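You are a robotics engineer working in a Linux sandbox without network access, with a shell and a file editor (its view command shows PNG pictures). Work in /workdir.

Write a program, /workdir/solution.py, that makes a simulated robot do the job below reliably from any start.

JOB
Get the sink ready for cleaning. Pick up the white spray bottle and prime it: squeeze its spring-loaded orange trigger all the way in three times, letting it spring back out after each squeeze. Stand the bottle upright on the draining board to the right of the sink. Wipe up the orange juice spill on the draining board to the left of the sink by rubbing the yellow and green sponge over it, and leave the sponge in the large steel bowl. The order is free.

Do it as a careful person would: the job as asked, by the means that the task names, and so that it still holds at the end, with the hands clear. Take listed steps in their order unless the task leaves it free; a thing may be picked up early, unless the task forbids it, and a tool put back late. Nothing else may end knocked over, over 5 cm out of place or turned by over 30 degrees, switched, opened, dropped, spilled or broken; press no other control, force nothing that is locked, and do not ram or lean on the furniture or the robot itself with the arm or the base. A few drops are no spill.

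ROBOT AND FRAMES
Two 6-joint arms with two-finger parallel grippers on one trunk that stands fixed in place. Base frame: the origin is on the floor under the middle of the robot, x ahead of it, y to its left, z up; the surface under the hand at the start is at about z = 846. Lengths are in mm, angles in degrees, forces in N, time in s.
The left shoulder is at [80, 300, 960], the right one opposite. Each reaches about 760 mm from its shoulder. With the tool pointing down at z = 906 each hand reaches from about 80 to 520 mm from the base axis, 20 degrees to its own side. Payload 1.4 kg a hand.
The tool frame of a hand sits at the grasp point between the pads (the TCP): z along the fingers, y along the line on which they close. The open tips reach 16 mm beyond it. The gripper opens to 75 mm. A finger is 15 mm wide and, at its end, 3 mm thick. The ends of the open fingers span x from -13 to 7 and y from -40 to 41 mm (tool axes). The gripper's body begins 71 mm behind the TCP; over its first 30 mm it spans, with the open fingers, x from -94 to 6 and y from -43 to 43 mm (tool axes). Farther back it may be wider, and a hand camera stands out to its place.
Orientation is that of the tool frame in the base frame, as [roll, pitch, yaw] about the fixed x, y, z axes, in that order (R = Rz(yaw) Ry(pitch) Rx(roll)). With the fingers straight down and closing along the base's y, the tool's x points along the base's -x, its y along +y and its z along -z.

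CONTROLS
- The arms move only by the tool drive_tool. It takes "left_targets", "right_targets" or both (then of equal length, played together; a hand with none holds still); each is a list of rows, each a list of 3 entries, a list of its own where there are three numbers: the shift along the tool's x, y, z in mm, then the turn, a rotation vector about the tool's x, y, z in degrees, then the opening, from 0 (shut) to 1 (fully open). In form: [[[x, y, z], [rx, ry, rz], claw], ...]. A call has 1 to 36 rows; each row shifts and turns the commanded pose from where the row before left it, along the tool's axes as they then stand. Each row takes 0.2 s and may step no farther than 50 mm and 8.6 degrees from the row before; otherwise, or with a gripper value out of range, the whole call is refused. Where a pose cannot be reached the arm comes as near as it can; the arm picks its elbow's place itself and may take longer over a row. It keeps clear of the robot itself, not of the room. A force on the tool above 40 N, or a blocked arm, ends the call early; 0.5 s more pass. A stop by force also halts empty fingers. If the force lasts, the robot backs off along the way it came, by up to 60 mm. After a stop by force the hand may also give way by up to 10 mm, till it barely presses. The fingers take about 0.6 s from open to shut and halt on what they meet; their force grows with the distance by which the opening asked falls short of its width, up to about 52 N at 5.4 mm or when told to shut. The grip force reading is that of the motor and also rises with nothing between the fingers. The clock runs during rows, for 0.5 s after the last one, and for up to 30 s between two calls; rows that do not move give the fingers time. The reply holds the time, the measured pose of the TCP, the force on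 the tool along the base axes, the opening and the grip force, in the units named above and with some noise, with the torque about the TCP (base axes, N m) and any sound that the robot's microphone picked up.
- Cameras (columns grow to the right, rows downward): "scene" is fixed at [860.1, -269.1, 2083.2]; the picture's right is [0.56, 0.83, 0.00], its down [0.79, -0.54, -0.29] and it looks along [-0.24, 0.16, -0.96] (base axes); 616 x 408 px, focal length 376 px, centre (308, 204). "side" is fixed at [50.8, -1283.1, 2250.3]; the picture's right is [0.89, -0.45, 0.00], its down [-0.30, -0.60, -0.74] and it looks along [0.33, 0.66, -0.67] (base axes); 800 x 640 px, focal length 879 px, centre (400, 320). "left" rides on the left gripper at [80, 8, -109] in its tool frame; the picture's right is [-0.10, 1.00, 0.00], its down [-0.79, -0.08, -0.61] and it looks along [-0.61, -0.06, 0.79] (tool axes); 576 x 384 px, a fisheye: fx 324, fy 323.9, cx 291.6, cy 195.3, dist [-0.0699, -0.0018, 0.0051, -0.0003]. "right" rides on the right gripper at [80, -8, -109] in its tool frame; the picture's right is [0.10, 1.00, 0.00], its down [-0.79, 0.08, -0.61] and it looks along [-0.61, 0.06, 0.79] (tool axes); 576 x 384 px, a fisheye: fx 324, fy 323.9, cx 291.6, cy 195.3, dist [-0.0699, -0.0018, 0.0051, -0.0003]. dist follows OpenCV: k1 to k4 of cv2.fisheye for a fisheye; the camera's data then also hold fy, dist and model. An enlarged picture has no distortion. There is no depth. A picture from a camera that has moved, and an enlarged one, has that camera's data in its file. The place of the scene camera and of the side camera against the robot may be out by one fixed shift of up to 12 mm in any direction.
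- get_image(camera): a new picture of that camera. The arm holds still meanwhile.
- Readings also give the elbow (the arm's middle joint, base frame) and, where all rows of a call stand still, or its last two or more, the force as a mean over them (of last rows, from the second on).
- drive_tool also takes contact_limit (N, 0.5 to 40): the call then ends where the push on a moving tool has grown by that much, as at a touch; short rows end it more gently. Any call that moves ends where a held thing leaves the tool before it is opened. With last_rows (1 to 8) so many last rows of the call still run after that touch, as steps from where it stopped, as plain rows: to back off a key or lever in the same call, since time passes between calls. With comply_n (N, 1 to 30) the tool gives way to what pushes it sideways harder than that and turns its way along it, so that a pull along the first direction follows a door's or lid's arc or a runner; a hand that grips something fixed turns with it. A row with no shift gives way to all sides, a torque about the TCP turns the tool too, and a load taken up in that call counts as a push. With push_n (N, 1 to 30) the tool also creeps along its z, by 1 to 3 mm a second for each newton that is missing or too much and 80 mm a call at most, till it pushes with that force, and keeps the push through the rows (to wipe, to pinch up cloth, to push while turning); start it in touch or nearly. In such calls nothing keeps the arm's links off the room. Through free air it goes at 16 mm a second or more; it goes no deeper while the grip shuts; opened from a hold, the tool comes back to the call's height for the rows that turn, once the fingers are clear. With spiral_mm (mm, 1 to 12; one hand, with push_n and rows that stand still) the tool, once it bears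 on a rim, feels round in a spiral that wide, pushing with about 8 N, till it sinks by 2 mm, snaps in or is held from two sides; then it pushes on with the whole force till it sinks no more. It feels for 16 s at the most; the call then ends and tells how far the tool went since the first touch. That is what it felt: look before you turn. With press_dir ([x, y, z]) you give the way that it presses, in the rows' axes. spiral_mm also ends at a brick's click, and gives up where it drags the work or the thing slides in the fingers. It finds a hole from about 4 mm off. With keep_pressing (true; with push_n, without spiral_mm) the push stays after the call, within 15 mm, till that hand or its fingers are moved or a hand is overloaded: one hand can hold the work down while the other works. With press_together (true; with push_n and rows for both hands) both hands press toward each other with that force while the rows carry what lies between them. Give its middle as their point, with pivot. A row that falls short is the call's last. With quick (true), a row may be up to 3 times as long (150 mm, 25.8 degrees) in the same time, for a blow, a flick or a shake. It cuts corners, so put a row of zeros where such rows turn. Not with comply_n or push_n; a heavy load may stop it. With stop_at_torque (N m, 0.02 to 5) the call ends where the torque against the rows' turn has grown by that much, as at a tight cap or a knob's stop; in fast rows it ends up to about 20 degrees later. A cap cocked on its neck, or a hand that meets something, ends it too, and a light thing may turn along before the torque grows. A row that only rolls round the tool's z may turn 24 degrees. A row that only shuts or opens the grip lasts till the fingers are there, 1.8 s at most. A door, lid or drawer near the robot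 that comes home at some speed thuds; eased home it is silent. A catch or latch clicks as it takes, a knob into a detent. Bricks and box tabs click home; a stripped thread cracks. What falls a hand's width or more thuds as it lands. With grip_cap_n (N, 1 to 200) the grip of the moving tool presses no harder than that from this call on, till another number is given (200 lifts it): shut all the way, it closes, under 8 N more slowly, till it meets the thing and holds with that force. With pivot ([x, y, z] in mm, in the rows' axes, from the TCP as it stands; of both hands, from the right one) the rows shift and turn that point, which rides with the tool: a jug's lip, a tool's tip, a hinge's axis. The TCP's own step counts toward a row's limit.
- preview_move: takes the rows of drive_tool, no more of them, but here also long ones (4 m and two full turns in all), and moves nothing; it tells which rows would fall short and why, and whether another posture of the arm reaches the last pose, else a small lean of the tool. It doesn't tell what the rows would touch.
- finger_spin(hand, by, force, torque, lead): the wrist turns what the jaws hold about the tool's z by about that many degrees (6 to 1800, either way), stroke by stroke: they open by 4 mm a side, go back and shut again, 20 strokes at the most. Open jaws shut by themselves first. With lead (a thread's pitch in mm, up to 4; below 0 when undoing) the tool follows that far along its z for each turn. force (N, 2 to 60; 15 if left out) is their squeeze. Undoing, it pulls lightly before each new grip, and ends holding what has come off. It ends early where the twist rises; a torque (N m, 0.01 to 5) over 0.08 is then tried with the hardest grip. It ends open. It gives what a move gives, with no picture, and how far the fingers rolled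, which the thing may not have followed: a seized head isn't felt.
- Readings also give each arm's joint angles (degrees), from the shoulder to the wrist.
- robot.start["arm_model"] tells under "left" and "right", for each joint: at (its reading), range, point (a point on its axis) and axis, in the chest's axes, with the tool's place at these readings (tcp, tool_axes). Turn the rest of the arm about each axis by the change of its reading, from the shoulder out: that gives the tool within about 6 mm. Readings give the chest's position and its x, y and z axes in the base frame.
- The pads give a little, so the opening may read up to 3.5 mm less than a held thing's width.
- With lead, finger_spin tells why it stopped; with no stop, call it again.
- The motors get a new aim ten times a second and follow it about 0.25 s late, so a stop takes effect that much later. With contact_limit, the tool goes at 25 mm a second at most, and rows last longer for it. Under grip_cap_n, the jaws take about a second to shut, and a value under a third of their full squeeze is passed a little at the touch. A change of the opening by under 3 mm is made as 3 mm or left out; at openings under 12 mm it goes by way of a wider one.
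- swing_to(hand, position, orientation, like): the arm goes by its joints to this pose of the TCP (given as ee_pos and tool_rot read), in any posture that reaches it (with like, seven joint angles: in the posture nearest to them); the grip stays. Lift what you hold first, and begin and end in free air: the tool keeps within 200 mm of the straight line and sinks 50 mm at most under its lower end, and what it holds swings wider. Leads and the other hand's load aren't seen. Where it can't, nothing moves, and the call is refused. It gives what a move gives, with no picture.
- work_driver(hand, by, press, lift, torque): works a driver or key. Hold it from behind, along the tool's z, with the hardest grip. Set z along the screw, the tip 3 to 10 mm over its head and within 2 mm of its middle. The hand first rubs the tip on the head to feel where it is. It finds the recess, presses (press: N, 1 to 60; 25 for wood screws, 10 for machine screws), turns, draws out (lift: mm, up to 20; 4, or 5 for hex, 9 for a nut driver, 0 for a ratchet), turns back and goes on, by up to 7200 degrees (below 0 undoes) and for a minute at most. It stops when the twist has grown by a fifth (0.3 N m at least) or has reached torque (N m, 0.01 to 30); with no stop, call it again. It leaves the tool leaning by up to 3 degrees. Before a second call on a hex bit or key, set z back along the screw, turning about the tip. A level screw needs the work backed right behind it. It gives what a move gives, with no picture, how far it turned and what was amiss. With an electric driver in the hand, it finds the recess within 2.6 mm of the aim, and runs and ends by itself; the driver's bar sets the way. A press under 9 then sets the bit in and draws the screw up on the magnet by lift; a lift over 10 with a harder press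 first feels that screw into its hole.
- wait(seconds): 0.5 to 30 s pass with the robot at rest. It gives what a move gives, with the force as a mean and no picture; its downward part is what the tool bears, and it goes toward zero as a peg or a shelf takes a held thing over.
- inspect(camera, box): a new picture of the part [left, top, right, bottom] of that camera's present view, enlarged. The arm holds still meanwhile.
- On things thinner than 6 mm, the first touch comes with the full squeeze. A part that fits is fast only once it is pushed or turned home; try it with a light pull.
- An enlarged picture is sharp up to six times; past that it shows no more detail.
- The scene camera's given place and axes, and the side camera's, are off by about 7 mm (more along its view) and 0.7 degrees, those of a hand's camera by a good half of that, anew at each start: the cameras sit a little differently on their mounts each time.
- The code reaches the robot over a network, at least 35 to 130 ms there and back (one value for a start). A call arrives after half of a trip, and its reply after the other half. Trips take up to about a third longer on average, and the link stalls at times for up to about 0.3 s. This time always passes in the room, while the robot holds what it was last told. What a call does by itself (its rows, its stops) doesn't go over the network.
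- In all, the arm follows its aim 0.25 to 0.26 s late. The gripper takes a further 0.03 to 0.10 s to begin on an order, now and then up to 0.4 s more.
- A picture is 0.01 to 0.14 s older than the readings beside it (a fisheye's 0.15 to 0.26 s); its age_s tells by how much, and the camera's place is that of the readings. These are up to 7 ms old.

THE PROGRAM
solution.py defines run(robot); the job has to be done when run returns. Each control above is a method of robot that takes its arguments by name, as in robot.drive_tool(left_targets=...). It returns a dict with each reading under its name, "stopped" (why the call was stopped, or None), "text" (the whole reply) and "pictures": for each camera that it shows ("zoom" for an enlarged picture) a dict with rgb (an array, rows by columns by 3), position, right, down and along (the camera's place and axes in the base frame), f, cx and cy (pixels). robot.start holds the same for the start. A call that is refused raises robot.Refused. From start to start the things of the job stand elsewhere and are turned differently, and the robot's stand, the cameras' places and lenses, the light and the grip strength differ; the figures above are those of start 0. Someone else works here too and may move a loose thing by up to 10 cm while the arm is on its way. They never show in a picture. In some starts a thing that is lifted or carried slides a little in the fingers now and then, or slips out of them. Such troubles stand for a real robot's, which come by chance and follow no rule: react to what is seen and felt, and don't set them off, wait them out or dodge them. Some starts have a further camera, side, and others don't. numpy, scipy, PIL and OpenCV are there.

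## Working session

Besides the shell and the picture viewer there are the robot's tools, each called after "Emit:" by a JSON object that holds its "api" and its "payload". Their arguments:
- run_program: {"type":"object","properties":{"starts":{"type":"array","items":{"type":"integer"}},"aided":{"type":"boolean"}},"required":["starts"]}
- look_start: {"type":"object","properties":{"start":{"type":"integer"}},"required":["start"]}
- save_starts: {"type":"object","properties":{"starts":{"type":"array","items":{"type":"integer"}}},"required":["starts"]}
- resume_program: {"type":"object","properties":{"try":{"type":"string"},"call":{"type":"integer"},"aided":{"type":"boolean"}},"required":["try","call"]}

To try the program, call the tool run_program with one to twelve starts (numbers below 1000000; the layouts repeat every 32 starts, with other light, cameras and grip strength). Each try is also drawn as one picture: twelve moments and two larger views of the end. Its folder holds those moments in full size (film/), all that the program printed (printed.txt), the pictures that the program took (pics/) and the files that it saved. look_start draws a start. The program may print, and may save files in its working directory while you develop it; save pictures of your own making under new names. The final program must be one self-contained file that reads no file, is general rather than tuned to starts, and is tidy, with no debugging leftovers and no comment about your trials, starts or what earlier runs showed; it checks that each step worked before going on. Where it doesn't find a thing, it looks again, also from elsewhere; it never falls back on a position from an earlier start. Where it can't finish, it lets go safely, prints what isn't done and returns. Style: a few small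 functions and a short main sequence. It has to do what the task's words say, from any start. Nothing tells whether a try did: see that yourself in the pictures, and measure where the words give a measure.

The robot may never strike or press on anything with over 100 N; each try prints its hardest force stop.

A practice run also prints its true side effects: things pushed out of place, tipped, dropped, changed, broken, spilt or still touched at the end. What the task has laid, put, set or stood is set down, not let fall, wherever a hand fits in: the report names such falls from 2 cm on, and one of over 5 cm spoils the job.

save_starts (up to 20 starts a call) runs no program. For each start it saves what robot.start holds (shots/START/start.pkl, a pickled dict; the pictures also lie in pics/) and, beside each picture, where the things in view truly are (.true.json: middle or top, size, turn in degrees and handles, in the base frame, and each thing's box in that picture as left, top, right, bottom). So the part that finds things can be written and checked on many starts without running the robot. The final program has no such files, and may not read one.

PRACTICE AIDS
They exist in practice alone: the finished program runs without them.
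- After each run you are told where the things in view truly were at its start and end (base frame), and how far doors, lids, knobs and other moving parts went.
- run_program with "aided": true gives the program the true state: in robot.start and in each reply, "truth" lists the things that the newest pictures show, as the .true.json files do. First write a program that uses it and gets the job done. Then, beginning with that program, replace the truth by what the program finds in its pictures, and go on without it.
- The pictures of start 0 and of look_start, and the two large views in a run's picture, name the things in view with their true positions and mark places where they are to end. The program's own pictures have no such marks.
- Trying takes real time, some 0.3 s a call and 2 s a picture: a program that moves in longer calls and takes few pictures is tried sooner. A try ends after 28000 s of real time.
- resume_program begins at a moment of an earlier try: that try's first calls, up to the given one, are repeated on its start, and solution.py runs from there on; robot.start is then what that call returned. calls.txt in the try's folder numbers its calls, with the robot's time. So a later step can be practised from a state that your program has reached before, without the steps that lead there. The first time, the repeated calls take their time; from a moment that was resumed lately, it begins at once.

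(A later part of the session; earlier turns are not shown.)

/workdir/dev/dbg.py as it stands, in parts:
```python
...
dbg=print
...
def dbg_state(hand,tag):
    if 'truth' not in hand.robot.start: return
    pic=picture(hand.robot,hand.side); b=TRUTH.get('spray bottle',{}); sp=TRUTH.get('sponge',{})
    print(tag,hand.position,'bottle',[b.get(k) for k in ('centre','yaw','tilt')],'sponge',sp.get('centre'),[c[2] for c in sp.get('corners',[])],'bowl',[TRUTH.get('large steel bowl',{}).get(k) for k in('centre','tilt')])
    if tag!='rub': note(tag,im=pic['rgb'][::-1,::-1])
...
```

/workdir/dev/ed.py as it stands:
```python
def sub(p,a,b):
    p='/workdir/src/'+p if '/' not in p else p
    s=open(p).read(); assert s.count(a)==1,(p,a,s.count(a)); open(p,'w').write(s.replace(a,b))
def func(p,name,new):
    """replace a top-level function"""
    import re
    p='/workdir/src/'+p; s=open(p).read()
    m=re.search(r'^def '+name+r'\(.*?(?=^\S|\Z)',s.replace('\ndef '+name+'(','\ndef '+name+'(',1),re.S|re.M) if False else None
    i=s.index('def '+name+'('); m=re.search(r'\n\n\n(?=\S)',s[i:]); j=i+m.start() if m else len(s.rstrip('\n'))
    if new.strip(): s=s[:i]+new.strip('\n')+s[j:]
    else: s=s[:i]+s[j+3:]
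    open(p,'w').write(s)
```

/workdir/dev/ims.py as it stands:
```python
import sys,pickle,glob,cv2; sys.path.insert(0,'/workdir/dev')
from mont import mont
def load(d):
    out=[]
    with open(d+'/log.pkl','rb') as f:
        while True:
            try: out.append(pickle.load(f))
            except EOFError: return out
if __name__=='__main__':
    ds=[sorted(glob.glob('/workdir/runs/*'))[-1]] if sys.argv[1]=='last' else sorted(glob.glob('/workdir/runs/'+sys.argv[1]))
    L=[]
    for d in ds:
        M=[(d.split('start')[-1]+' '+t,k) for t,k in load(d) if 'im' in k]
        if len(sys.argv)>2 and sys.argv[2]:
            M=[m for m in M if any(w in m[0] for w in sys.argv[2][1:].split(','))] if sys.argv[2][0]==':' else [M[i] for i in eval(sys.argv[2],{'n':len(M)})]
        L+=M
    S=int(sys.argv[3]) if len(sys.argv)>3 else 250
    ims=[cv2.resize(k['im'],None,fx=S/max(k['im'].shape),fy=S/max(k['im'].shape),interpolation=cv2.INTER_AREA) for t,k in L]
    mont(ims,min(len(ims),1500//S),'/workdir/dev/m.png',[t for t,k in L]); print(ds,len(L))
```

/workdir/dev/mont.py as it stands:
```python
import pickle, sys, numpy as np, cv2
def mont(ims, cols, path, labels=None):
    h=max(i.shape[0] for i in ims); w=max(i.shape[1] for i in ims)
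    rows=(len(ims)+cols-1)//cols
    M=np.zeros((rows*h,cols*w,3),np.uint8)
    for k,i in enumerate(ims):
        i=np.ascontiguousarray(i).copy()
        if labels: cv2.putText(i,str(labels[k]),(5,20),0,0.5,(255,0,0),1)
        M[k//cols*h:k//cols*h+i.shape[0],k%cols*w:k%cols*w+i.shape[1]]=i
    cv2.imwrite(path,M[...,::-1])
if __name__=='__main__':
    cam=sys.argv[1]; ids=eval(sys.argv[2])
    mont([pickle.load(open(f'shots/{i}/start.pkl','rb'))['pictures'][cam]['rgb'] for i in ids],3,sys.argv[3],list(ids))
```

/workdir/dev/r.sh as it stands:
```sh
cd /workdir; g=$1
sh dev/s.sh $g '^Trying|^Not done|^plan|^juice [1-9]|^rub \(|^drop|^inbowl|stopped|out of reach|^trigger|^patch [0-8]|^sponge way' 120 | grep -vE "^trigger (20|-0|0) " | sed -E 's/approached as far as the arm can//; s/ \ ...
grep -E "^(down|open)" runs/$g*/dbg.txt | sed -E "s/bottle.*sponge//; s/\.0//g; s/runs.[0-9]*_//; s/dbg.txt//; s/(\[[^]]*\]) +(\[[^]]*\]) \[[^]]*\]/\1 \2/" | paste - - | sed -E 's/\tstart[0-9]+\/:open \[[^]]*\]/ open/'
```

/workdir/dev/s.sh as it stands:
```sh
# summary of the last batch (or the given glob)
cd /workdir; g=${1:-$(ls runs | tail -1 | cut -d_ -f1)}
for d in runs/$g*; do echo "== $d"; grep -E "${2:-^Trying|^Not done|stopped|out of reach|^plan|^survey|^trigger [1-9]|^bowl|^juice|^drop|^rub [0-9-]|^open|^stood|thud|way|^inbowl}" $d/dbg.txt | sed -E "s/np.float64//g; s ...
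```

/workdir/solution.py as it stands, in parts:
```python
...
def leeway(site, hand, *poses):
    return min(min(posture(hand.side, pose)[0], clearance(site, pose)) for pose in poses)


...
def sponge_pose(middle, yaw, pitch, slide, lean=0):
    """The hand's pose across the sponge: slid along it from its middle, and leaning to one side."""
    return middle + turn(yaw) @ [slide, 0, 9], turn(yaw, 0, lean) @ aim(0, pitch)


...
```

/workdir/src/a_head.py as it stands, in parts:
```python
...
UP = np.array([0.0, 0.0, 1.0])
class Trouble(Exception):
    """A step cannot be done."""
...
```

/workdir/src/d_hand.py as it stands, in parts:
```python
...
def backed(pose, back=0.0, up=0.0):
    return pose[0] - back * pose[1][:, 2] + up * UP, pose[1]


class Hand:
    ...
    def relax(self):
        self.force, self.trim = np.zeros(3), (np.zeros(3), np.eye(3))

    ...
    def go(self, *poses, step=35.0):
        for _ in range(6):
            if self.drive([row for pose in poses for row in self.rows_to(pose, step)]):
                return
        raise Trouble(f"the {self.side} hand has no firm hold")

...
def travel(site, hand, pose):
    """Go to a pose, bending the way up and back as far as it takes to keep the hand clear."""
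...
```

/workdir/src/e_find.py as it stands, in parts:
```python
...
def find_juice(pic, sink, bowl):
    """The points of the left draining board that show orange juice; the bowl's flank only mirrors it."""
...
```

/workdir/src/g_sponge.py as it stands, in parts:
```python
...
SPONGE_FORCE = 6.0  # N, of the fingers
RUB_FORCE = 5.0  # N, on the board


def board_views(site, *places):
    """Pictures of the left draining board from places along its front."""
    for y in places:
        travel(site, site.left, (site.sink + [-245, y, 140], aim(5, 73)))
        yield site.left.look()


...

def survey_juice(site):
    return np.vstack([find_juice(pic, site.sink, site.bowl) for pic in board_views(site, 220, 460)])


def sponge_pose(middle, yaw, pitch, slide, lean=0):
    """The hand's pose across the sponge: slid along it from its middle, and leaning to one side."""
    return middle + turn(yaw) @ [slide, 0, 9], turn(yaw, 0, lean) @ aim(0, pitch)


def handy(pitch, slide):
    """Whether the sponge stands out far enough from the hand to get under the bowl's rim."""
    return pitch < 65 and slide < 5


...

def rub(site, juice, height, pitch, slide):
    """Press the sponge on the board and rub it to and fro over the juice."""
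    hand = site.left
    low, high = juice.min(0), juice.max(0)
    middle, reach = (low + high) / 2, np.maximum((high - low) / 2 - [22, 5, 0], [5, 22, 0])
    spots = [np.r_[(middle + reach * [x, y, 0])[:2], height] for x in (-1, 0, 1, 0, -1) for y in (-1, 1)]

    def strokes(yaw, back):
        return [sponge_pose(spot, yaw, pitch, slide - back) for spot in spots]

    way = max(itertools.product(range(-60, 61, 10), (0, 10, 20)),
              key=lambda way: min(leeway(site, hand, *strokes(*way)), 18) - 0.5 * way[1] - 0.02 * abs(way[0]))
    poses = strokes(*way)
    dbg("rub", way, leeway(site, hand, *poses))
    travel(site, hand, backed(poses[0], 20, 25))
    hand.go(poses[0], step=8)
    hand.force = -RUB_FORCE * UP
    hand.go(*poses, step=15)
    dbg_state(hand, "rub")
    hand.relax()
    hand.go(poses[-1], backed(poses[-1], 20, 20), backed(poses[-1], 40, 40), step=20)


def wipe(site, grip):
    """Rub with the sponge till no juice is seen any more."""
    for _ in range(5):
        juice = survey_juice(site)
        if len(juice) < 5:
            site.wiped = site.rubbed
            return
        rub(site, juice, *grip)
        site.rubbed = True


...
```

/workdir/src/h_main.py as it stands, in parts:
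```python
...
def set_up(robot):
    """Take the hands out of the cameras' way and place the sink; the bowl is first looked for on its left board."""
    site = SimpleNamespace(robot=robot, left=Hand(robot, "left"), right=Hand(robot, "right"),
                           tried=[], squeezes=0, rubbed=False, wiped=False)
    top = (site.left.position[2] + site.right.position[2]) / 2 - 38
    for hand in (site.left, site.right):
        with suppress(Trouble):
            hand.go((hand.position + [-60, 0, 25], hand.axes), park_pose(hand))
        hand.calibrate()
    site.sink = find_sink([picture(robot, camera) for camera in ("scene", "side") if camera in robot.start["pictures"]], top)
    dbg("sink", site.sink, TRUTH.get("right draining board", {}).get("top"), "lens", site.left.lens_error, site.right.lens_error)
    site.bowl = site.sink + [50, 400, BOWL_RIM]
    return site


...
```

View /workdir/dev/m.png

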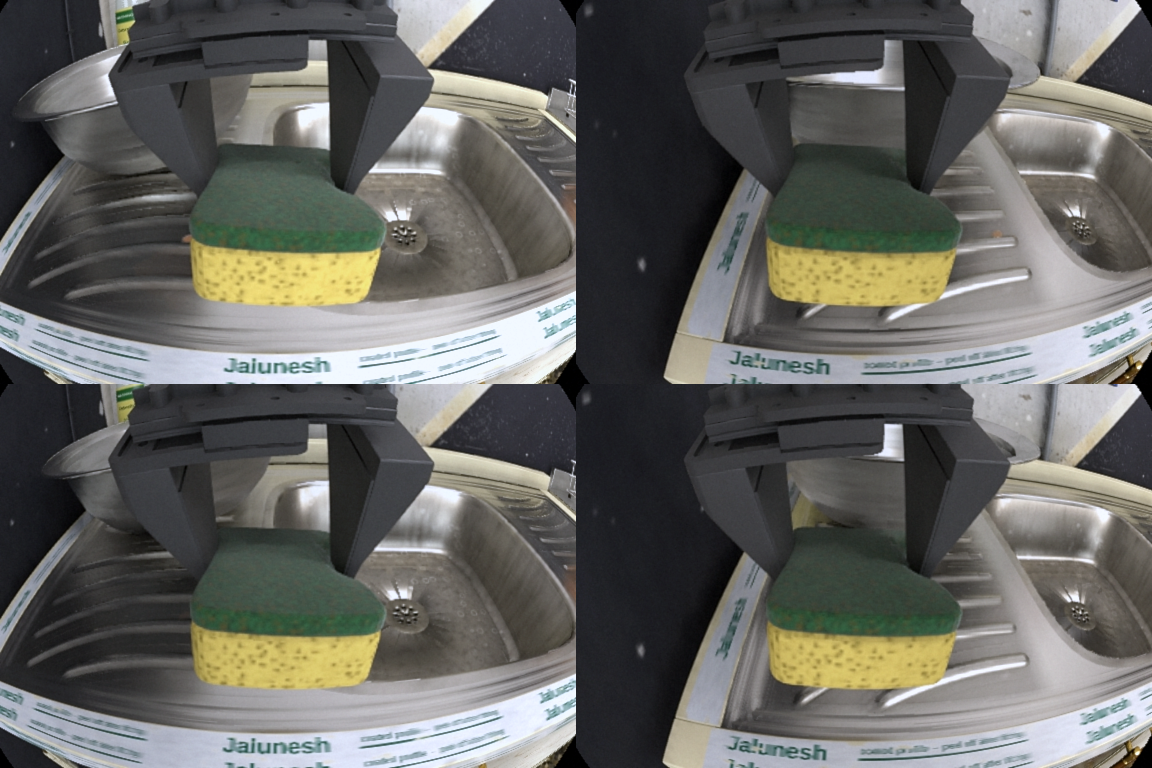

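```bash
cd /workdir; grep -hE "^juice [0-9]{4}|^sink" runs/02[01]*/dbg.txt | cut -c1-90 | awk '/^sink/{print; next}{print "   "$0}' | head -40; mkdir -p /tmp/t; cd /tmp/t; python3 - <<'E'
import sys; sys.path.insert(0,'/workdir')
import solution as S, numpy as np, builtins
from types import SimpleNamespace
P=builtins.print
for sink in ([605,100,846],[655,-50,846]):
  sink=np.array(sink,float)
  site=SimpleNamespace(sink=sink,bowl=sink+[72,421,146]); hand=SimpleNamespace(side='left')
  for pitch in (42,48,54,60):
    row=[]
    for slide in (-26,-14,0):
        best=-999
        for yaw in range(-60,61,10):
            for x in range(-120,-260,-2):
                poses=[S.sponge_pose(sink+[x,y,17],yaw,pitch,slide) for y in (285,355)]
                if S.leeway(site,hand,*poses)>=12:
                    if x>best: best,by=x,yaw
                    break
        row.append((best+45,by))
    P(sink,pitch,row)
E
```

```text
sink [652.   40.  846.6] [655.0, -335.0, 846.0] lens [-2.  -4.4 -1.3] [-4.3 -5.2 -2.9]
   juice 2348 mm2 [450.  330.  846.6] [518.  390.  846.6]
   juice 4052 mm2 [468.  316.  846.6] [540.  406.  846.6]
sink [668.   52.  846.5] [655.0, -335.0, 846.0] lens [-1.  -0.  -0.7] [-1.7 -2.  -1.1]
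   juice 2356 mm2 [438.  324.  846.5] [498.  400.  846.5]
   juice 3876 mm2 [452.  308.  846.5] [522.  400.  846.5]
sink [606.  104.  848.3] [605.0, -285.0, 846.0] lens [-2.  -2.  -1.3] [ 1.7 -0.4  1.1]
   juice 2720 mm2 [386.  390.  848.3] [450.  458.  848.3]
   juice 3760 mm2 [382.  356.  848.3] [448.  446.  848.3]
sink [606.   52.  846.3] [605.0, -335.0, 846.0] lens [-3.7 -1.2 -2.5] [-0. -0. -0.]
   juice 2552 mm2 [388.  344.  846.3] [450.  408.  846.3]
   juice 3604 mm2 [390.  312.  846.3] [456.  398.  846.3]
sink [654.   58.  846.9] [655.0, -335.0, 846.0] lens [-2.  -4.4 -1.3] [1.7 2.  1.1]
sink [658.  122.  849.5] [655.0, -285.0, 846.0] lens [-1.7  4.8 -1.1] [ 3.  -0.8  2. ]
   juice 1152 mm2 [436.  406.  849.5] [480.  446.  849.5]
   juice 3892 mm2 [438.  348.  849.5] [506.  440.  849.5]
sink [610.  -42.  846.5] [605.0, -435.0, 846.0] lens [-2.3  0.4 -1.6] [-2.3 -2.8 -1.6]
   juice 1612 mm2 [386.  252.  846.5] [438.  304.  846.5]
   juice 4112 mm2 [404.  206.  846.5] [474.  298.  846.5]
sink [596.  -50.  841.1] [605.0, -435.0, 846.0] lens [ 0.3 -5.2  0.2] [-0.3  8.  -0.2]
   juice 4216 mm2 [408.  218.  841.1] [482.  298.  841.1]
sink [654.   58.  846.9] [655.0, -335.0, 846.0] lens [-2.  -4.4 -1.3] [1.7 2.  1.1]
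   juice 3724 mm2 [458.  322.  846.9] [528.  408.  846.9]
sink [656.   54.  846.4] [655.0, -335.0, 846.0] lens [-0.3  2.4 -0.2] [1.3 1.2 0.9]
   juice 2760 mm2 [440.  334.  846.4] [512.  396.  846.4]
   juice 3784 mm2 [456.  320.  846.4] [526.  398.  846.4]
sink [598.  -8. 847.] [605.0, -385.0, 846.0] lens [-1.  -1.2 -0.7] [-1.7  1.6 -1.1]
   juice 3488 mm2 [392. 274. 847.] [462. 358. 847.]
   juice 3776 mm2 [400. 276. 847.] [468. 362. 847.]
sink [604.  100.  847.2] [605.0, -285.0, 846.0] lens [ 1.7 -1.6  1.1] [0.3 0.8 0.2]
   juice 1328 mm2 [400.  406.  847.2] [450.  454.  847.2]
   juice 3612 mm2 [390.  382.  847.2] [458.  464.  847.2]
[605. 100. 846.] 42 [(-75, 20), (-89, 20), (-105, 20)]
[605. 100. 846.] 48 [(-87, 20), (-101, 20), (-117, 10)]
[605. 100. 846.] 54 [(-99, 20), (-113, 10), (-127, 10)]
[605. 100. 846.] 60 [(-109, 20), (-123, 10), (-137, 10)]
[655. -50. 846.] 42 [(-75, 20), (-89, 20), (-105, 20)]
[655. -50. 846.] 48 [(-87, 20), (-101, 20), (-117, 10)]
[655. -50. 846.] 54 [(-99, 20), (-113, 10), (-127, 10)]
[655. -50. 846.] 60 [(-109, 20), (-123, 10), (-137, 10)]
```

```bash
cd /workdir; python3 - <<'E'
import sys; sys.path.insert(0,'dev')
from ed import *
sub('g_sponge.py','    return pitch < 65 and slide < 5','    return 2 * pitch + slide < 100')
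func('g_sponge.py','survey_juice','''
def survey_juice(site):
    """The juice as seen past either side of the sponge, and from more places as long as none has been found."""
    for places in ((220, 460), (150, 290, 400, 500)):
        juice = np.vstack([find_juice(pic, site.sink, site.bowl) for pic in board_views(site, *places)])
        if len(juice) >= DROP or site.rubs:
            break
    return juice
''')
func('g_sponge.py','rub','''
def rub(site, juice, height, pitch, slide):
    """Press the sponge on the board and rub it to and fro over the juice, held back as far as the bowl demands."""
    hand = site.left
    (near, right), (far, left) = juice[:, :2].min(0), juice[:, :2].max(0)
    sides = (left + right) / 2 + np.array([-1, 1]) * max((left - right) / 2 - 5, 22)

    def strokes(yaw, back):
        lines = np.linspace(min(near + 20, far - back - 10), far - back, 3)
        return [sponge_pose(np.array([x, y, height]), yaw, pitch, slide) for x in lines[[0, 1, 2, 1, 0]] for y in sides]

    way = max(itertools.product(range(-60, 61, 10), range(20, 101, 5)),
              key=lambda way: 3 * min(leeway(site, hand, *strokes(*way)), 15) - 0.5 * way[1] - 0.02 * abs(way[0]))
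    poses = strokes(*way)
    dbg("rub", way, leeway(site, hand, *poses))
    if leeway(site, hand, *poses) < 5:
        raise Trouble("there is no room to rub over the juice")
    travel(site, hand, backed(poses[0], 20, 25))
    hand.go(poses[0], step=8)
    hand.force = -RUB_FORCE * UP
    hand.go(*poses, step=15)
    dbg_state(hand, "rub")
    hand.relax()
    site.rubs += 1
    hand.go(poses[-1], backed(poses[-1], 20, 20), backed(poses[-1], 40, 40), step=20)
''')
func('g_sponge.py','wipe','''
def wipe(site, grip):
    """Rub with the sponge till no juice is seen any more."""
    for _ in range(5):
        juice = survey_juice(site)
        if len(juice) < DROP:
            site.wiped = site.rubs > 0
            return
        rub(site, juice, *grip)
''')
sub('g_sponge.py','RUB_FORCE = 5.0  # N, on the board\n','RUB_FORCE = 5.0  # N, on the board\nDROP = 5  # fewer points of juice than this are grain\n')
sub('h_main.py','rubbed=False','rubs=0')
E
sh dev/build.sh; cat dev/tk.py | head -40
```

```text
import sys,glob,os,time; sys.path.insert(0,'/workdir/dev')
exec(''.join(open(f).read() for f in sorted(glob.glob('src/[a-f]_*.py'))))
from data import start
from multiprocessing import Pool
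cv2.setNumThreads(1)
np.set_printoptions(precision=1,suppress=True,linewidth=170)
def P(s,c): return picture(SimpleNamespace(get_image=lambda camera:s),c)
def job(i):
    s,T=start(i); S=np.array(T['right draining board']['top'])+[0,385,0]; out={}
    pics=[P(s,c) for c in('scene','side') if c in s['pictures']]
    for n,pic in zip(('scene','side'),pics):
        out[n+' old']=find_sink(pic)[0]-S
        r,_=match_edges(pic, sink_edges(12), [630, 20, 848] + lattice((120, 180, 12), 12))
        out[n+' z']=match_edges(pic, sink_edges(6), r + lattice((20, 20, 12), 4))[0]-S
    sh=[630, 20, 848] + lattice((120, 180, 12), 12)
    r=sh[np.argmax(sum(straddle(p,brightness(p),sink_edges(12),sh) for p in pics))]
    out['joint']=np.mean([match_edges(p, sink_edges(6), r + lattice((20, 20, 20), 4))[0] for p in pics],0)-S
    out['joint0']=r-S
    return i,out
if __name__=='__main__':
    with Pool(2) as p: R=p.map(job,[i for i in range(52) if i!=31])
    for k in ('scene old','scene z','side old','side z','joint','joint0'):
        E=np.array([o[k] for i,o in R if k in o]); I=[i for i,o in R if k in o]
        print(k,len(E),'mean',E.mean(0),'sd',E.std(0),'max',abs(E).max(0),[(I[j],E[j].astype(int).tolist()) for j in np.argsort(-abs(E[:,:2]).max(1))[:4]])
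```

Emit:
{"api": "run_program", "payload": {"starts": [41,34,39,17,19,25,14,15,18,20], "aided": true}}

```text
start 41: the program ran to its end; ended at 512 s after 311 calls; force stops 0; side effects: none; picture: runs/022_start41/film.png
truly, at the start (base frame, mm): spray bottle middle [499.0, 27.0, 832.0], turned 89.0 degrees; spray bottle trigger middle [498.0, -10.0, 922.0], turned to -0.0 degrees (shut 0.0, open 20.0); right draining board top [605.0, -285.0, 846.0], turned -90.0 degrees; sponge middle [395.0, 599.0, 863.0]; large steel bowl middle [675.0, 521.0, 919.0], turned -90.0 degrees; black cupboard door middle [321.0, 381.0, 473.0], turned to 0.0 degrees (shut 0.0, open 92.0); white cupboard door middle [321.0, -161.0, 473.0], turned to 0.0 degrees (shut 0.0, open 110.0)
truly, at the end (base frame, mm): spray bottle middle [542.0, -289.0, 981.0], turned -180.0 degrees; spray bottle trigger middle [578.0, -288.0, 1072.0], turned to -0.0 degrees (shut 0.0, open 20.0); right draining board top [605.0, -285.0, 846.0], turned -90.0 degrees; sponge middle [746.0, 546.0, 875.0]; large steel bowl middle [675.0, 521.0, 919.0], turned -90.0 degrees; stop cock middle [203.0, 702.0, 1160.0], turned to 90.0 degrees (shut 0.0, open 90.0)
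truly, parts that move: spray bottle trigger turns from 0 (shut) to 20 (open) degrees: -0 at the start, -0 to 20 on the way, -0 at the end; black cupboard door turns from 0 (shut) to 92 (open) degrees: 0 at the start, 0 to 0 on the way, 0 at the end; white cupboard door turns from 0 (shut) to 110 (open) degrees: 0 at the start, 0 to 0 on the way, 0 at the end; stop cock turns from 0 (shut) to 90 (open) degrees: 90 at the start, 90 to 90 on the way, 90 at the end; tap lever turns from 0 (shut) to 90 (open) degrees: 0 at the start, 0 to 0 on the way, 0 at the end; socket switch turns from -9 (shut) to 9 (open) degrees: -9 at the start, -9 to -9 on the way, -9 at the end

start 34: the program ran to its end; ended at 217 s after 138 calls; force stops 0; side effects: none; picture: runs/022_start34/film.png
truly, at the start (base frame, mm): spray bottle middle [462.0, 108.0, 832.0], turned -120.0 degrees; spray bottle trigger middle [481.0, 140.0, 922.0], turned to -0.0 degrees (shut 0.0, open 20.0); right draining board top [605.0, -335.0, 846.0], turned -90.0 degrees; sponge middle [413.0, 546.0, 863.0]; large steel bowl middle [675.0, 471.0, 919.0], turned -90.0 degrees; black cupboard door middle [321.0, 331.0, 473.0], turned to 0.0 degrees (shut 0.0, open 92.0); white cupboard door middle [321.0, -211.0, 473.0], turned to 0.0 degrees (shut 0.0, open 110.0)
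truly, at the end (base frame, mm): spray bottle middle [514.0, -336.0, 981.0], turned -178.0 degrees; spray bottle trigger middle [551.0, -335.0, 1072.0], turned to -0.0 degrees (shut 0.0, open 20.0); right draining board top [605.0, -335.0, 846.0], turned -90.0 degrees; sponge middle [736.0, 506.0, 875.0]; large steel bowl middle [675.0, 471.0, 919.0], turned -90.0 degrees; stop cock middle [203.0, 652.0, 1160.0], turned to 90.0 degrees (shut 0.0, open 90.0)
truly, parts that move: spray bottle trigger turns from 0 (shut) to 20 (open) degrees: -0 at the start, -0 to 20 on the way, -0 at the end; black cupboard door turns from 0 (shut) to 92 (open) degrees: 0 at the start, 0 to 0 on the way, 0 at the end; white cupboard door turns from 0 (shut) to 110 (open) degrees: 0 at the start, 0 to 0 on the way, 0 at the end; stop cock turns from 0 (shut) to 90 (open) degrees: 90 at the start, 90 to 90 on the way, 90 at the end

start 39: the program ran to its end; ended at 293 s after 170 calls; force stops 0; side effects: none; picture: runs/022_start39/film.png
truly, at the start (base frame, mm): spray bottle middle [639.0, 94.0, 832.0], turned -21.0 degrees; spray bottle trigger middle [604.0, 107.0, 922.0], turned to -0.0 degrees (shut 0.0, open 20.0); right draining board top [605.0, -335.0, 846.0], turned -90.0 degrees; sponge middle [397.0, 567.0, 864.0]; large steel bowl middle [675.0, 471.0, 919.0], turned -90.0 degrees; black cupboard door middle [321.0, 331.0, 473.0], turned to 0.0 degrees (shut 0.0, open 92.0); white cupboard door middle [321.0, -211.0, 473.0], turned to 0.0 degrees (shut 0.0, open 110.0)
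truly, at the end (base frame, mm): spray bottle middle [524.0, -301.0, 981.0], turned 179.0 degrees; spray bottle trigger middle [560.0, -302.0, 1072.0], turned to -0.0 degrees (shut 0.0, open 20.0); right draining board top [605.0, -335.0, 846.0], turned -90.0 degrees; sponge middle [742.0, 482.0, 875.0]; large steel bowl middle [675.0, 471.0, 919.0], turned -90.0 degrees; stop cock middle [203.0, 652.0, 1160.0], turned to 90.0 degrees (shut 0.0, open 90.0)
truly, parts that move: spray bottle trigger turns from 0 (shut) to 20 (open) degrees: -0 at the start, -0 to 20 on the way, -0 at the end; black cupboard door turns from 0 (shut) to 92 (open) degrees: 0 at the start, 0 to 0 on the way, 0 at the end; white cupboard door turns from 0 (shut) to 110 (open) degrees: 0 at the start, 0 to 0 on the way, 0 at the end; stop cock turns from 0 (shut) to 90 (open) degrees: 90 at the start, 90 to 90 on the way, 90 at the end; tap lever turns from 0 (shut) to 90 (open) degrees: 0 at the start, 0 to 0 on the way, 0 at the end

start 17: the program ran to its end; ended at 264 s after 168 calls; force stops 0; side effects: none; picture: runs/022_start17/film.png
truly, at the start (base frame, mm): spray bottle middle [522.0, 44.0, 832.0], turned 104.0 degrees; spray bottle trigger middle [530.0, 8.0, 922.0], turned to -0.0 degrees (shut 0.0, open 20.0); right draining board top [605.0, -335.0, 846.0], turned -90.0 degrees; sponge middle [389.0, 485.0, 862.0]; large steel bowl middle [675.0, 471.0, 919.0], turned -90.0 degrees; black cupboard door middle [321.0, 331.0, 473.0], turned to 0.0 degrees (shut 0.0, open 92.0); white cupboard door middle [321.0, -211.0, 473.0], turned to 0.0 degrees (shut 0.0, open 110.0)
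truly, at the end (base frame, mm): spray bottle middle [504.0, -348.0, 981.0], turned -180.0 degrees; spray bottle trigger middle [540.0, -348.0, 1072.0], turned to -0.0 degrees (shut 0.0, open 20.0); right draining board top [605.0, -335.0, 846.0], turned -90.0 degrees; sponge middle [702.0, 444.0, 867.0]; large steel bowl middle [675.0, 471.0, 919.0], turned -90.0 degrees; stop cock middle [203.0, 652.0, 1160.0], turned to 90.0 degrees (shut 0.0, open 90.0)
truly, parts that move: spray bottle trigger turns from 0 (shut) to 20 (open) degrees: -0 at the start, -0 to 20 on the way, -0 at the end; black cupboard door turns from 0 (shut) to 92 (open) degrees: 0 at the start, 0 to 0 on the way, 0 at the end; white cupboard door turns from 0 (shut) to 110 (open) degrees: 0 at the start, 0 to 0 on the way, 0 at the end; stop cock turns from 0 (shut) to 90 (open) degrees: 90 at the start, 90 to 90 on the way, 90 at the end; tap lever turns from 0 (shut) to 90 (open) degrees: 0 at the start, 0 to 0 on the way, 0 at the end

start 19: the program ran to its end; ended at 221 s after 135 calls; force stops 0; side effects: none; picture: runs/022_start19/film.png
truly, at the start (base frame, mm): spray bottle middle [647.0, -44.0, 832.0], turned -101.0 degrees; spray bottle trigger middle [655.0, -8.0, 922.0], turned to -0.0 degrees (shut 0.0, open 20.0); right draining board top [655.0, -335.0, 846.0], turned -90.0 degrees; sponge middle [436.0, 463.0, 862.0]; large steel bowl middle [725.0, 471.0, 919.0], turned -90.0 degrees; black cupboard door middle [371.0, 331.0, 473.0], turned to 0.0 degrees (shut 0.0, open 92.0); white cupboard door middle [371.0, -211.0, 473.0], turned to 0.0 degrees (shut 0.0, open 110.0)
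truly, at the end (base frame, mm): spray bottle middle [586.0, -318.0, 981.0], turned 177.0 degrees; spray bottle trigger middle [622.0, -319.0, 1072.0], turned to -0.0 degrees (shut 0.0, open 20.0); right draining board top [655.0, -335.0, 846.0], turned -90.0 degrees; sponge middle [784.0, 453.0, 873.0]; large steel bowl middle [725.0, 471.0, 919.0], turned -90.0 degrees; stop cock middle [253.0, 652.0, 1160.0], turned to 90.0 degrees (shut 0.0, open 90.0)
truly, parts that move: spray bottle trigger turns from 0 (shut) to 20 (open) degrees: -0 at the start, -0 to 20 on the way, -0 at the end; black cupboard door turns from 0 (shut) to 92 (open) degrees: 0 at the start, 0 to 0 on the way, 0 at the end; white cupboard door turns from 0 (shut) to 110 (open) degrees: 0 at the start, 0 to 0 on the way, 0 at the end; stop cock turns from 0 (shut) to 90 (open) degrees: 90 at the start, 90 to 90 on the way, 90 at the end; tap lever turns from 0 (shut) to 90 (open) degrees: 0 at the start, 0 to 0 on the way, 0 at the end; socket switch turns from -9 (shut) to 9 (open) degrees: -9 at the start, -9 to -9 on the way, -9 at the end

start 25: the program ran to its end; ended at 370 s after 233 calls; force stops 0; side effects: none; picture: runs/022_start25/film.png
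truly, at the start (base frame, mm): spray bottle middle [556.0, 34.0, 832.0], turned -27.0 degrees; spray bottle trigger middle [523.0, 51.0, 922.0], turned to -0.0 degrees (shut 0.0, open 20.0); right draining board top [605.0, -285.0, 846.0], turned -90.0 degrees; sponge middle [397.0, 588.0, 863.0]; large steel bowl middle [675.0, 521.0, 919.0], turned -90.0 degrees; black cupboard door middle [321.0, 381.0, 473.0], turned to 0.0 degrees (shut 0.0, open 92.0); white cupboard door middle [321.0, -161.0, 473.0], turned to 0.0 degrees (shut 0.0, open 110.0)
truly, at the end (base frame, mm): spray bottle middle [517.0, -279.0, 981.0], turned -180.0 degrees; spray bottle trigger middle [554.0, -279.0, 1072.0], turned to -0.0 degrees (shut 0.0, open 20.0); right draining board top [605.0, -285.0, 846.0], turned -90.0 degrees; sponge middle [734.0, 558.0, 875.0]; large steel bowl middle [675.0, 521.0, 919.0], turned -90.0 degrees
truly, parts that move: spray bottle trigger turns from 0 (shut) to 20 (open) degrees: -0 at the start, -0 to 20 on the way, -0 at the end; black cupboard door turns from 0 (shut) to 92 (open) degrees: 0 at the start, 0 to 0 on the way, 0 at the end; white cupboard door turns from 0 (shut) to 110 (open) degrees: 0 at the start, 0 to 0 on the way, 0 at the end; stop cock turns from 0 (shut) to 90 (open) degrees: 90 at the start, 90 to 90 on the way, 90 at the end; tap lever turns from 0 (shut) to 90 (open) degrees: 0 at the start, 0 to 0 on the way, 0 at the end

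start 14: the program ran to its end; ended at 285 s after 167 calls; force stops 0; side effects: none; picture: runs/022_start14/film.png
truly, at the start (base frame, mm): spray bottle middle [555.0, -3.0, 832.0], turned 26.0 degrees; spray bottle trigger middle [522.0, -19.0, 922.0], turned to -0.0 degrees (shut 0.0, open 20.0); right draining board top [605.0, -335.0, 846.0], turned -90.0 degrees; sponge middle [400.0, 509.0, 863.0]; large steel bowl middle [675.0, 471.0, 919.0], turned -90.0 degrees; black cupboard door middle [321.0, 331.0, 473.0], turned to 0.0 degrees (shut 0.0, open 92.0); white cupboard door middle [321.0, -211.0, 473.0], turned to 0.0 degrees (shut 0.0, open 110.0)
truly, at the end (base frame, mm): spray bottle middle [500.0, -328.0, 981.0], turned 179.0 degrees; spray bottle trigger middle [537.0, -329.0, 1072.0], turned to -0.0 degrees (shut 0.0, open 20.0); right draining board top [605.0, -335.0, 846.0], turned -90.0 degrees; sponge middle [733.0, 479.0, 871.0]; large steel bowl middle [675.0, 471.0, 919.0], turned -90.0 degrees; stop cock middle [203.0, 652.0, 1160.0], turned to 90.0 degrees (shut 0.0, open 90.0)
truly, parts that move: spray bottle trigger turns from 0 (shut) to 20 (open) degrees: -0 at the start, -0 to 20 on the way, -0 at the end; black cupboard door turns from 0 (shut) to 92 (open) degrees: 0 at the start, 0 to 0 on the way, 0 at the end; white cupboard door turns from 0 (shut) to 110 (open) degrees: 0 at the start, 0 to 0 on the way, 0 at the end; stop cock turns from 0 (shut) to 90 (open) degrees: 90 at the start, 90 to 90 on the way, 90 at the end; tap lever turns from 0 (shut) to 90 (open) degrees: 0 at the start, 0 to 0 on the way, 0 at the end

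start 15: the program ran to its end; ended at 276 s after 166 calls; force stops 0; side effects: none; picture: runs/022_start15/film.png
truly, at the start (base frame, mm): spray bottle middle [499.0, 104.0, 832.0], turned 52.0 degrees; spray bottle trigger middle [477.0, 75.0, 922.0], turned to -0.0 degrees (shut 0.0, open 20.0); right draining board top [605.0, -335.0, 846.0], turned -90.0 degrees; sponge middle [394.0, 462.0, 863.0]; large steel bowl middle [670.0, 477.0, 919.0], turned 92.0 degrees; black cupboard door middle [321.0, 331.0, 473.0], turned to 0.0 degrees (shut 0.0, open 92.0); white cupboard door middle [321.0, -211.0, 473.0], turned to 0.0 degrees (shut 0.0, open 110.0)
truly, at the end (base frame, mm): spray bottle middle [517.0, -315.0, 981.0], turned 179.0 degrees; spray bottle trigger middle [554.0, -316.0, 1072.0], turned to -0.0 degrees (shut 0.0, open 20.0); right draining board top [605.0, -335.0, 846.0], turned -90.0 degrees; sponge middle [732.0, 501.0, 874.0]; large steel bowl middle [670.0, 477.0, 919.0], turned 92.0 degrees; stop cock middle [203.0, 652.0, 1160.0], turned to 90.0 degrees (shut 0.0, open 90.0)
truly, parts that move: spray bottle trigger turns from 0 (shut) to 20 (open) degrees: -0 at the start, -0 to 20 on the way, -0 at the end; black cupboard door turns from 0 (shut) to 92 (open) degrees: 0 at the start, 0 to 0 on the way, 0 at the end; white cupboard door turns from 0 (shut) to 110 (open) degrees: 0 at the start, 0 to 0 on the way, 0 at the end; stop cock turns from 0 (shut) to 90 (open) degrees: 90 at the start, 90 to 90 on the way, 90 at the end; tap lever turns from 0 (shut) to 90 (open) degrees: 0 at the start, 0 to 0 on the way, 0 at the end

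start 18: the program ran to its end; ended at 282 s after 172 calls; force stops 0; side effects: none; picture: runs/022_start18/film.png
truly, at the start (base frame, mm): spray bottle middle [536.0, -34.0, 832.0], turned 6.0 degrees; spray bottle trigger middle [499.0, -38.0, 922.0], turned to -0.0 degrees (shut 0.0, open 20.0); right draining board top [605.0, -335.0, 846.0], turned -90.0 degrees; sponge middle [406.0, 461.0, 862.0]; large steel bowl middle [675.0, 471.0, 919.0], turned -90.0 degrees; black cupboard door middle [321.0, 331.0, 473.0], turned to 0.0 degrees (shut 0.0, open 92.0); white cupboard door middle [321.0, -211.0, 473.0], turned to 0.0 degrees (shut 0.0, open 110.0)
truly, at the end (base frame, mm): spray bottle middle [519.0, -322.0, 981.0], turned -180.0 degrees; spray bottle trigger middle [556.0, -321.0, 1072.0], turned to -0.0 degrees (shut 0.0, open 20.0); right draining board top [605.0, -335.0, 846.0], turned -90.0 degrees; sponge middle [744.0, 498.0, 875.0]; large steel bowl middle [675.0, 471.0, 919.0], turned -90.0 degrees; stop cock middle [203.0, 652.0, 1160.0], turned to 90.0 degrees (shut 0.0, open 90.0)
truly, parts that move: spray bottle trigger turns from 0 (shut) to 20 (open) degrees: -0 at the start, -0 to 20 on the way, -0 at the end; black cupboard door turns from 0 (shut) to 92 (open) degrees: 0 at the start, 0 to 0 on the way, 0 at the end; white cupboard door turns from 0 (shut) to 110 (open) degrees: 0 at the start, 0 to 0 on the way, 0 at the end; stop cock turns from 0 (shut) to 90 (open) degrees: 90 at the start, 90 to 90 on the way, 90 at the end; tap lever turns from 0 (shut) to 90 (open) degrees: 0 at the start, 0 to 0 on the way, 0 at the end; socket switch turns from -9 (shut) to 9 (open) degrees: -9 at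 the start, -9 to -9 on the way, -9 at the end

start 20: the program ran to its end; ended at 298 s after 178 calls; force stops 0; side effects: none; picture: runs/022_start20/film.png
truly, at the start (base frame, mm): spray bottle middle [559.0, 3.0, 832.0], turned 104.0 degrees; spray bottle trigger middle [567.0, -33.0, 922.0], turned to -0.0 degrees (shut 0.0, open 20.0); right draining board top [655.0, -385.0, 846.0], turned -90.0 degrees; sponge middle [445.0, 423.0, 863.0]; large steel bowl middle [725.0, 421.0, 919.0], turned -90.0 degrees; black cupboard door middle [371.0, 281.0, 473.0], turned to 0.0 degrees (shut 0.0, open 92.0); white cupboard door middle [371.0, -261.0, 473.0], turned to 0.0 degrees (shut 0.0, open 110.0); stop cock middle [253.0, 602.0, 1160.0], turned to 90.0 degrees (shut 0.0, open 90.0)
truly, at the end (base frame, mm): spray bottle middle [570.0, -381.0, 981.0], turned -179.0 degrees; spray bottle trigger middle [607.0, -380.0, 1072.0], turned to -0.0 degrees (shut 0.0, open 20.0); right draining board top [655.0, -385.0, 846.0], turned -90.0 degrees; sponge middle [738.0, 451.0, 867.0]; large steel bowl middle [725.0, 421.0, 919.0], turned -90.0 degrees; stop cock middle [253.0, 602.0, 1160.0], turned to 90.0 degrees (shut 0.0, open 90.0)
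truly, parts that move: spray bottle trigger turns from 0 (shut) to 20 (open) degrees: -0 at the start, -0 to 20 on the way, -0 at the end; black cupboard door turns from 0 (shut) to 92 (open) degrees: 0 at the start, 0 to 0 on the way, 0 at the end; white cupboard door turns from 0 (shut) to 110 (open) degrees: 0 at the start, 0 to 0 on the way, 0 at the end; stop cock turns from 0 (shut) to 90 (open) degrees: 90 at the start, 90 to 90 on the way, 90 at the end; tap lever turns from 0 (shut) to 90 (open) degrees: 0 at the start, 0 to 0 on the way, 0 at the end
```

```bash
cd /workdir; sh dev/r.sh 022; python3 dev/ims.py '022*' ':gripped' 240
```

```text
runs/022_start14|plan left (168, 30) 84 24.3|plan left (168, 30) 84 25.0|plan right (0, 35) 36 23.6|plan right (0, 40) 36 29.3|sponge way -12 54 -14 0 52|juice 2856|juice 4244|rub (20, 25) 16.0|drop 32 (0, 45, -60, 26, (5.3))|inbowl 9780|
runs/022_start15|plan left (168, 30) 84 15.0| l t32.2 ['left hand out of reach, : row 10 (row 10: joint 4 at its end (1 is at the sho|plan left (168, 30) 84 14.0|plan right (0, 35) 36 25.1|plan right (0, 35) 36 24.9|sponge way 8 54 -14 0 49|juice 2792|juice 3940|rub (20, 25) 17.2|drop 27 (10, 45, -60, 26, (0.2))|inbowl 9540|
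runs/022_start17|plan left (0, 35) 24 26.8|plan left (0, 35) 24 27.8|plan right (0, 40) 36 55.4|plan right (0, 40) 36 60.4| l t130.6 ['heard: click', 'stopped in row 1 (left hand): the held thing left the tool| r t166.4 ['right hand out of reach, : row 4 (row 4: joint 4 at its end (1 is at the sho|sponge way 106 54 -14 -6 24|juice 1420|juice 3664|rub (20, 30) 16.0|drop 25 (-30, 50, 40, 26, (0.0))|inbowl 7496|
runs/022_start18|plan left (180, 30) 84 30.8|plan left (180, 30) 84 28.9|plan right (0, 40) 36 20.1|plan right (0, 40) 36 23.8|sponge way 37 54 -14 0 33|juice 2028|juice 3400|rub (0, 20) 25.7|drop 28.7 (-10, 35, 80, 26, (0.0))|inbowl 8220|
runs/022_start19|plan right (-22, 22) 36 18.0|plan right (-22, 22) 36 18.9|sponge way 95 54 -14 0 27|juice 2448|juice 3792|rub (20, 25) 16.6|drop 33.6 (-30, 30, 60, 26, (0.0))|inbowl 8808|
runs/022_start20|plan left (0, 22) 12 18.4|plan left (0, 22) 12 16.8|plan right (0, 40) 36 56.7|plan right (0, 40) 36 55.4|sponge way -10 54 -14 0 47|juice 1904|juice 3888|rub (20, 30) 15.1|juice 184|rub (0, 20) 19.6|drop 32.8 (10, 35, -80, 26, (0.0))|inbowl 8324|
runs/022_start25|plan left (180, 40) 90 58.8|plan left (180, 40) 90 49.3| l t78 ['left hand out of reach, : row 2 (row 2: joint 4 at its end (1 is at the shoulde|plan right (-12, 35) 36 31.2|plan right (0, 35) 36 24.0|Trying again: the trigger did not go all the way in.|plan right (0, 30) 36 40.2|plan right (0, 30) 36 39.1|sponge way 38 54 -14 0 23|juice 2992|juice 3852|rub (10, 45) 15.3|drop 32.8 (10, 35, -80, 26, (0.0))|inbowl 7808|
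runs/022_start34|plan right (0, 40) 36 58.8|plan right (0, 40) 36 33.0|sponge way 77 54 -14 -6 15|juice 2692|juice 4052|rub (10, 35) 15.5|drop 31.6 (10, 40, 60, 26, (0.0))|inbowl 9116|
runs/022_start39|plan left (180, 30) 84 48.3|plan left (180, 30) 84 53.4|plan right (0, 40) 36 29.6|plan right (0, 40) 36 23.1|sponge way 97 54 -14 0 34|juice 2124|juice 3068|rub (10, 20) 17.1|drop 31.6 (10, 40, 60, 26, (0.0))|inbowl 7564|
runs/022_start41|plan left (0, 40) 30 20.3|plan left (0, 40) 30 17.1|plan right (0, 35) 36 59.7|plan right (0, 35) 36 65.1| r t135.2 ['stopped in row 7 (right hand): the held thing left the tool|Trying again: the right hand was stopped in row 7 (right hand): the held thing left the tool|plan right (0, 30) 36 51.2|plan right (0, 30) 36 56.4| l t226.7 ['heard: click', 'stopped in row 2 (left hand): the held thing left the tool|Trying again: the trigger did not go all the way in.|plan right (0, 35) 36 47.0|plan right (0, 35) 36 53.6|sponge way 118 60 -26 -12 24|juice 3716|juice 3820|rub (20, 100) -3.2|Trying again: there is no room to rub over the juice.|sponge way 113 54 -14 -6 38|juice 3068|juice 3600|rub (10, 30) 15.4|drop 32.8 (-10, 35, 80, 26, (0.0))|inbowl 10876|
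start14/:down [710.4 473.8 894. ] [726, 483, 878] bowl [[675, 471, 919], 0] open [733, 479, 871] bowl [[675, 471, 919], 0]
start15/:down [712.7 492.5 894.9] [727, 505, 879] bowl [[670, 477, 919], 0] open [733, 499, 874] bowl [[670, 477, 919], 0]
start17/:down [676.5 453.3 901.8] [699, 436, 877] bowl [[675, 471, 919], 0] open [702, 444, 867] bowl [[675, 471, 919], 0]
start18/:down [728.7 478.  901.3] [736, 481, 899] bowl [[675, 471, 919], 0] open [744, 498, 875] bowl [[675, 471, 919], 0]
start19/:down [760.3 449.5 900.8] [778, 437, 897] bowl [[725, 471, 919], 0] open [784, 453, 873] bowl [[725, 471, 919], 0]
start20/:down [772.  430.7 897.6] [765, 457, 880] bowl [[725, 421, 919], 0] open [758, 449, 880] bowl [[725, 421, 919], 0]
start25/:down [710.3 547.8 912.7] [730, 563, 882] bowl [[675, 521, 919], 0] open [734, 558, 875] bowl [[675, 521, 919], 0]
start34/:down [711.8 489.9 900.1] [737, 495, 882] bowl [[675, 471, 919], 0] open [736, 506, 875] bowl [[675, 471, 919], 0]
start39/:down [717.  471.8 898.9] [744, 476, 884] bowl [[675, 471, 919], 0] open [742, 482, 875] bowl [[675, 471, 919], 0]
start41/:down [712.6 537.8 900.5] [731, 530, 883] bowl [[675, 521, 919], 0] open [746, 546, 875] bowl [[675, 521, 919], 0]
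['/workdir/runs/022_start14', '/workdir/runs/022_start15', '/workdir/runs/022_start17', '/workdir/runs/022_start18', '/workdir/runs/022_start19', '/workdir/runs/022_start20', '/workdir/runs/022_start25', '/workdir/runs/022_start34', '/workdir/runs/022_start39', '/workdir/runs/022_start41'] 11
```

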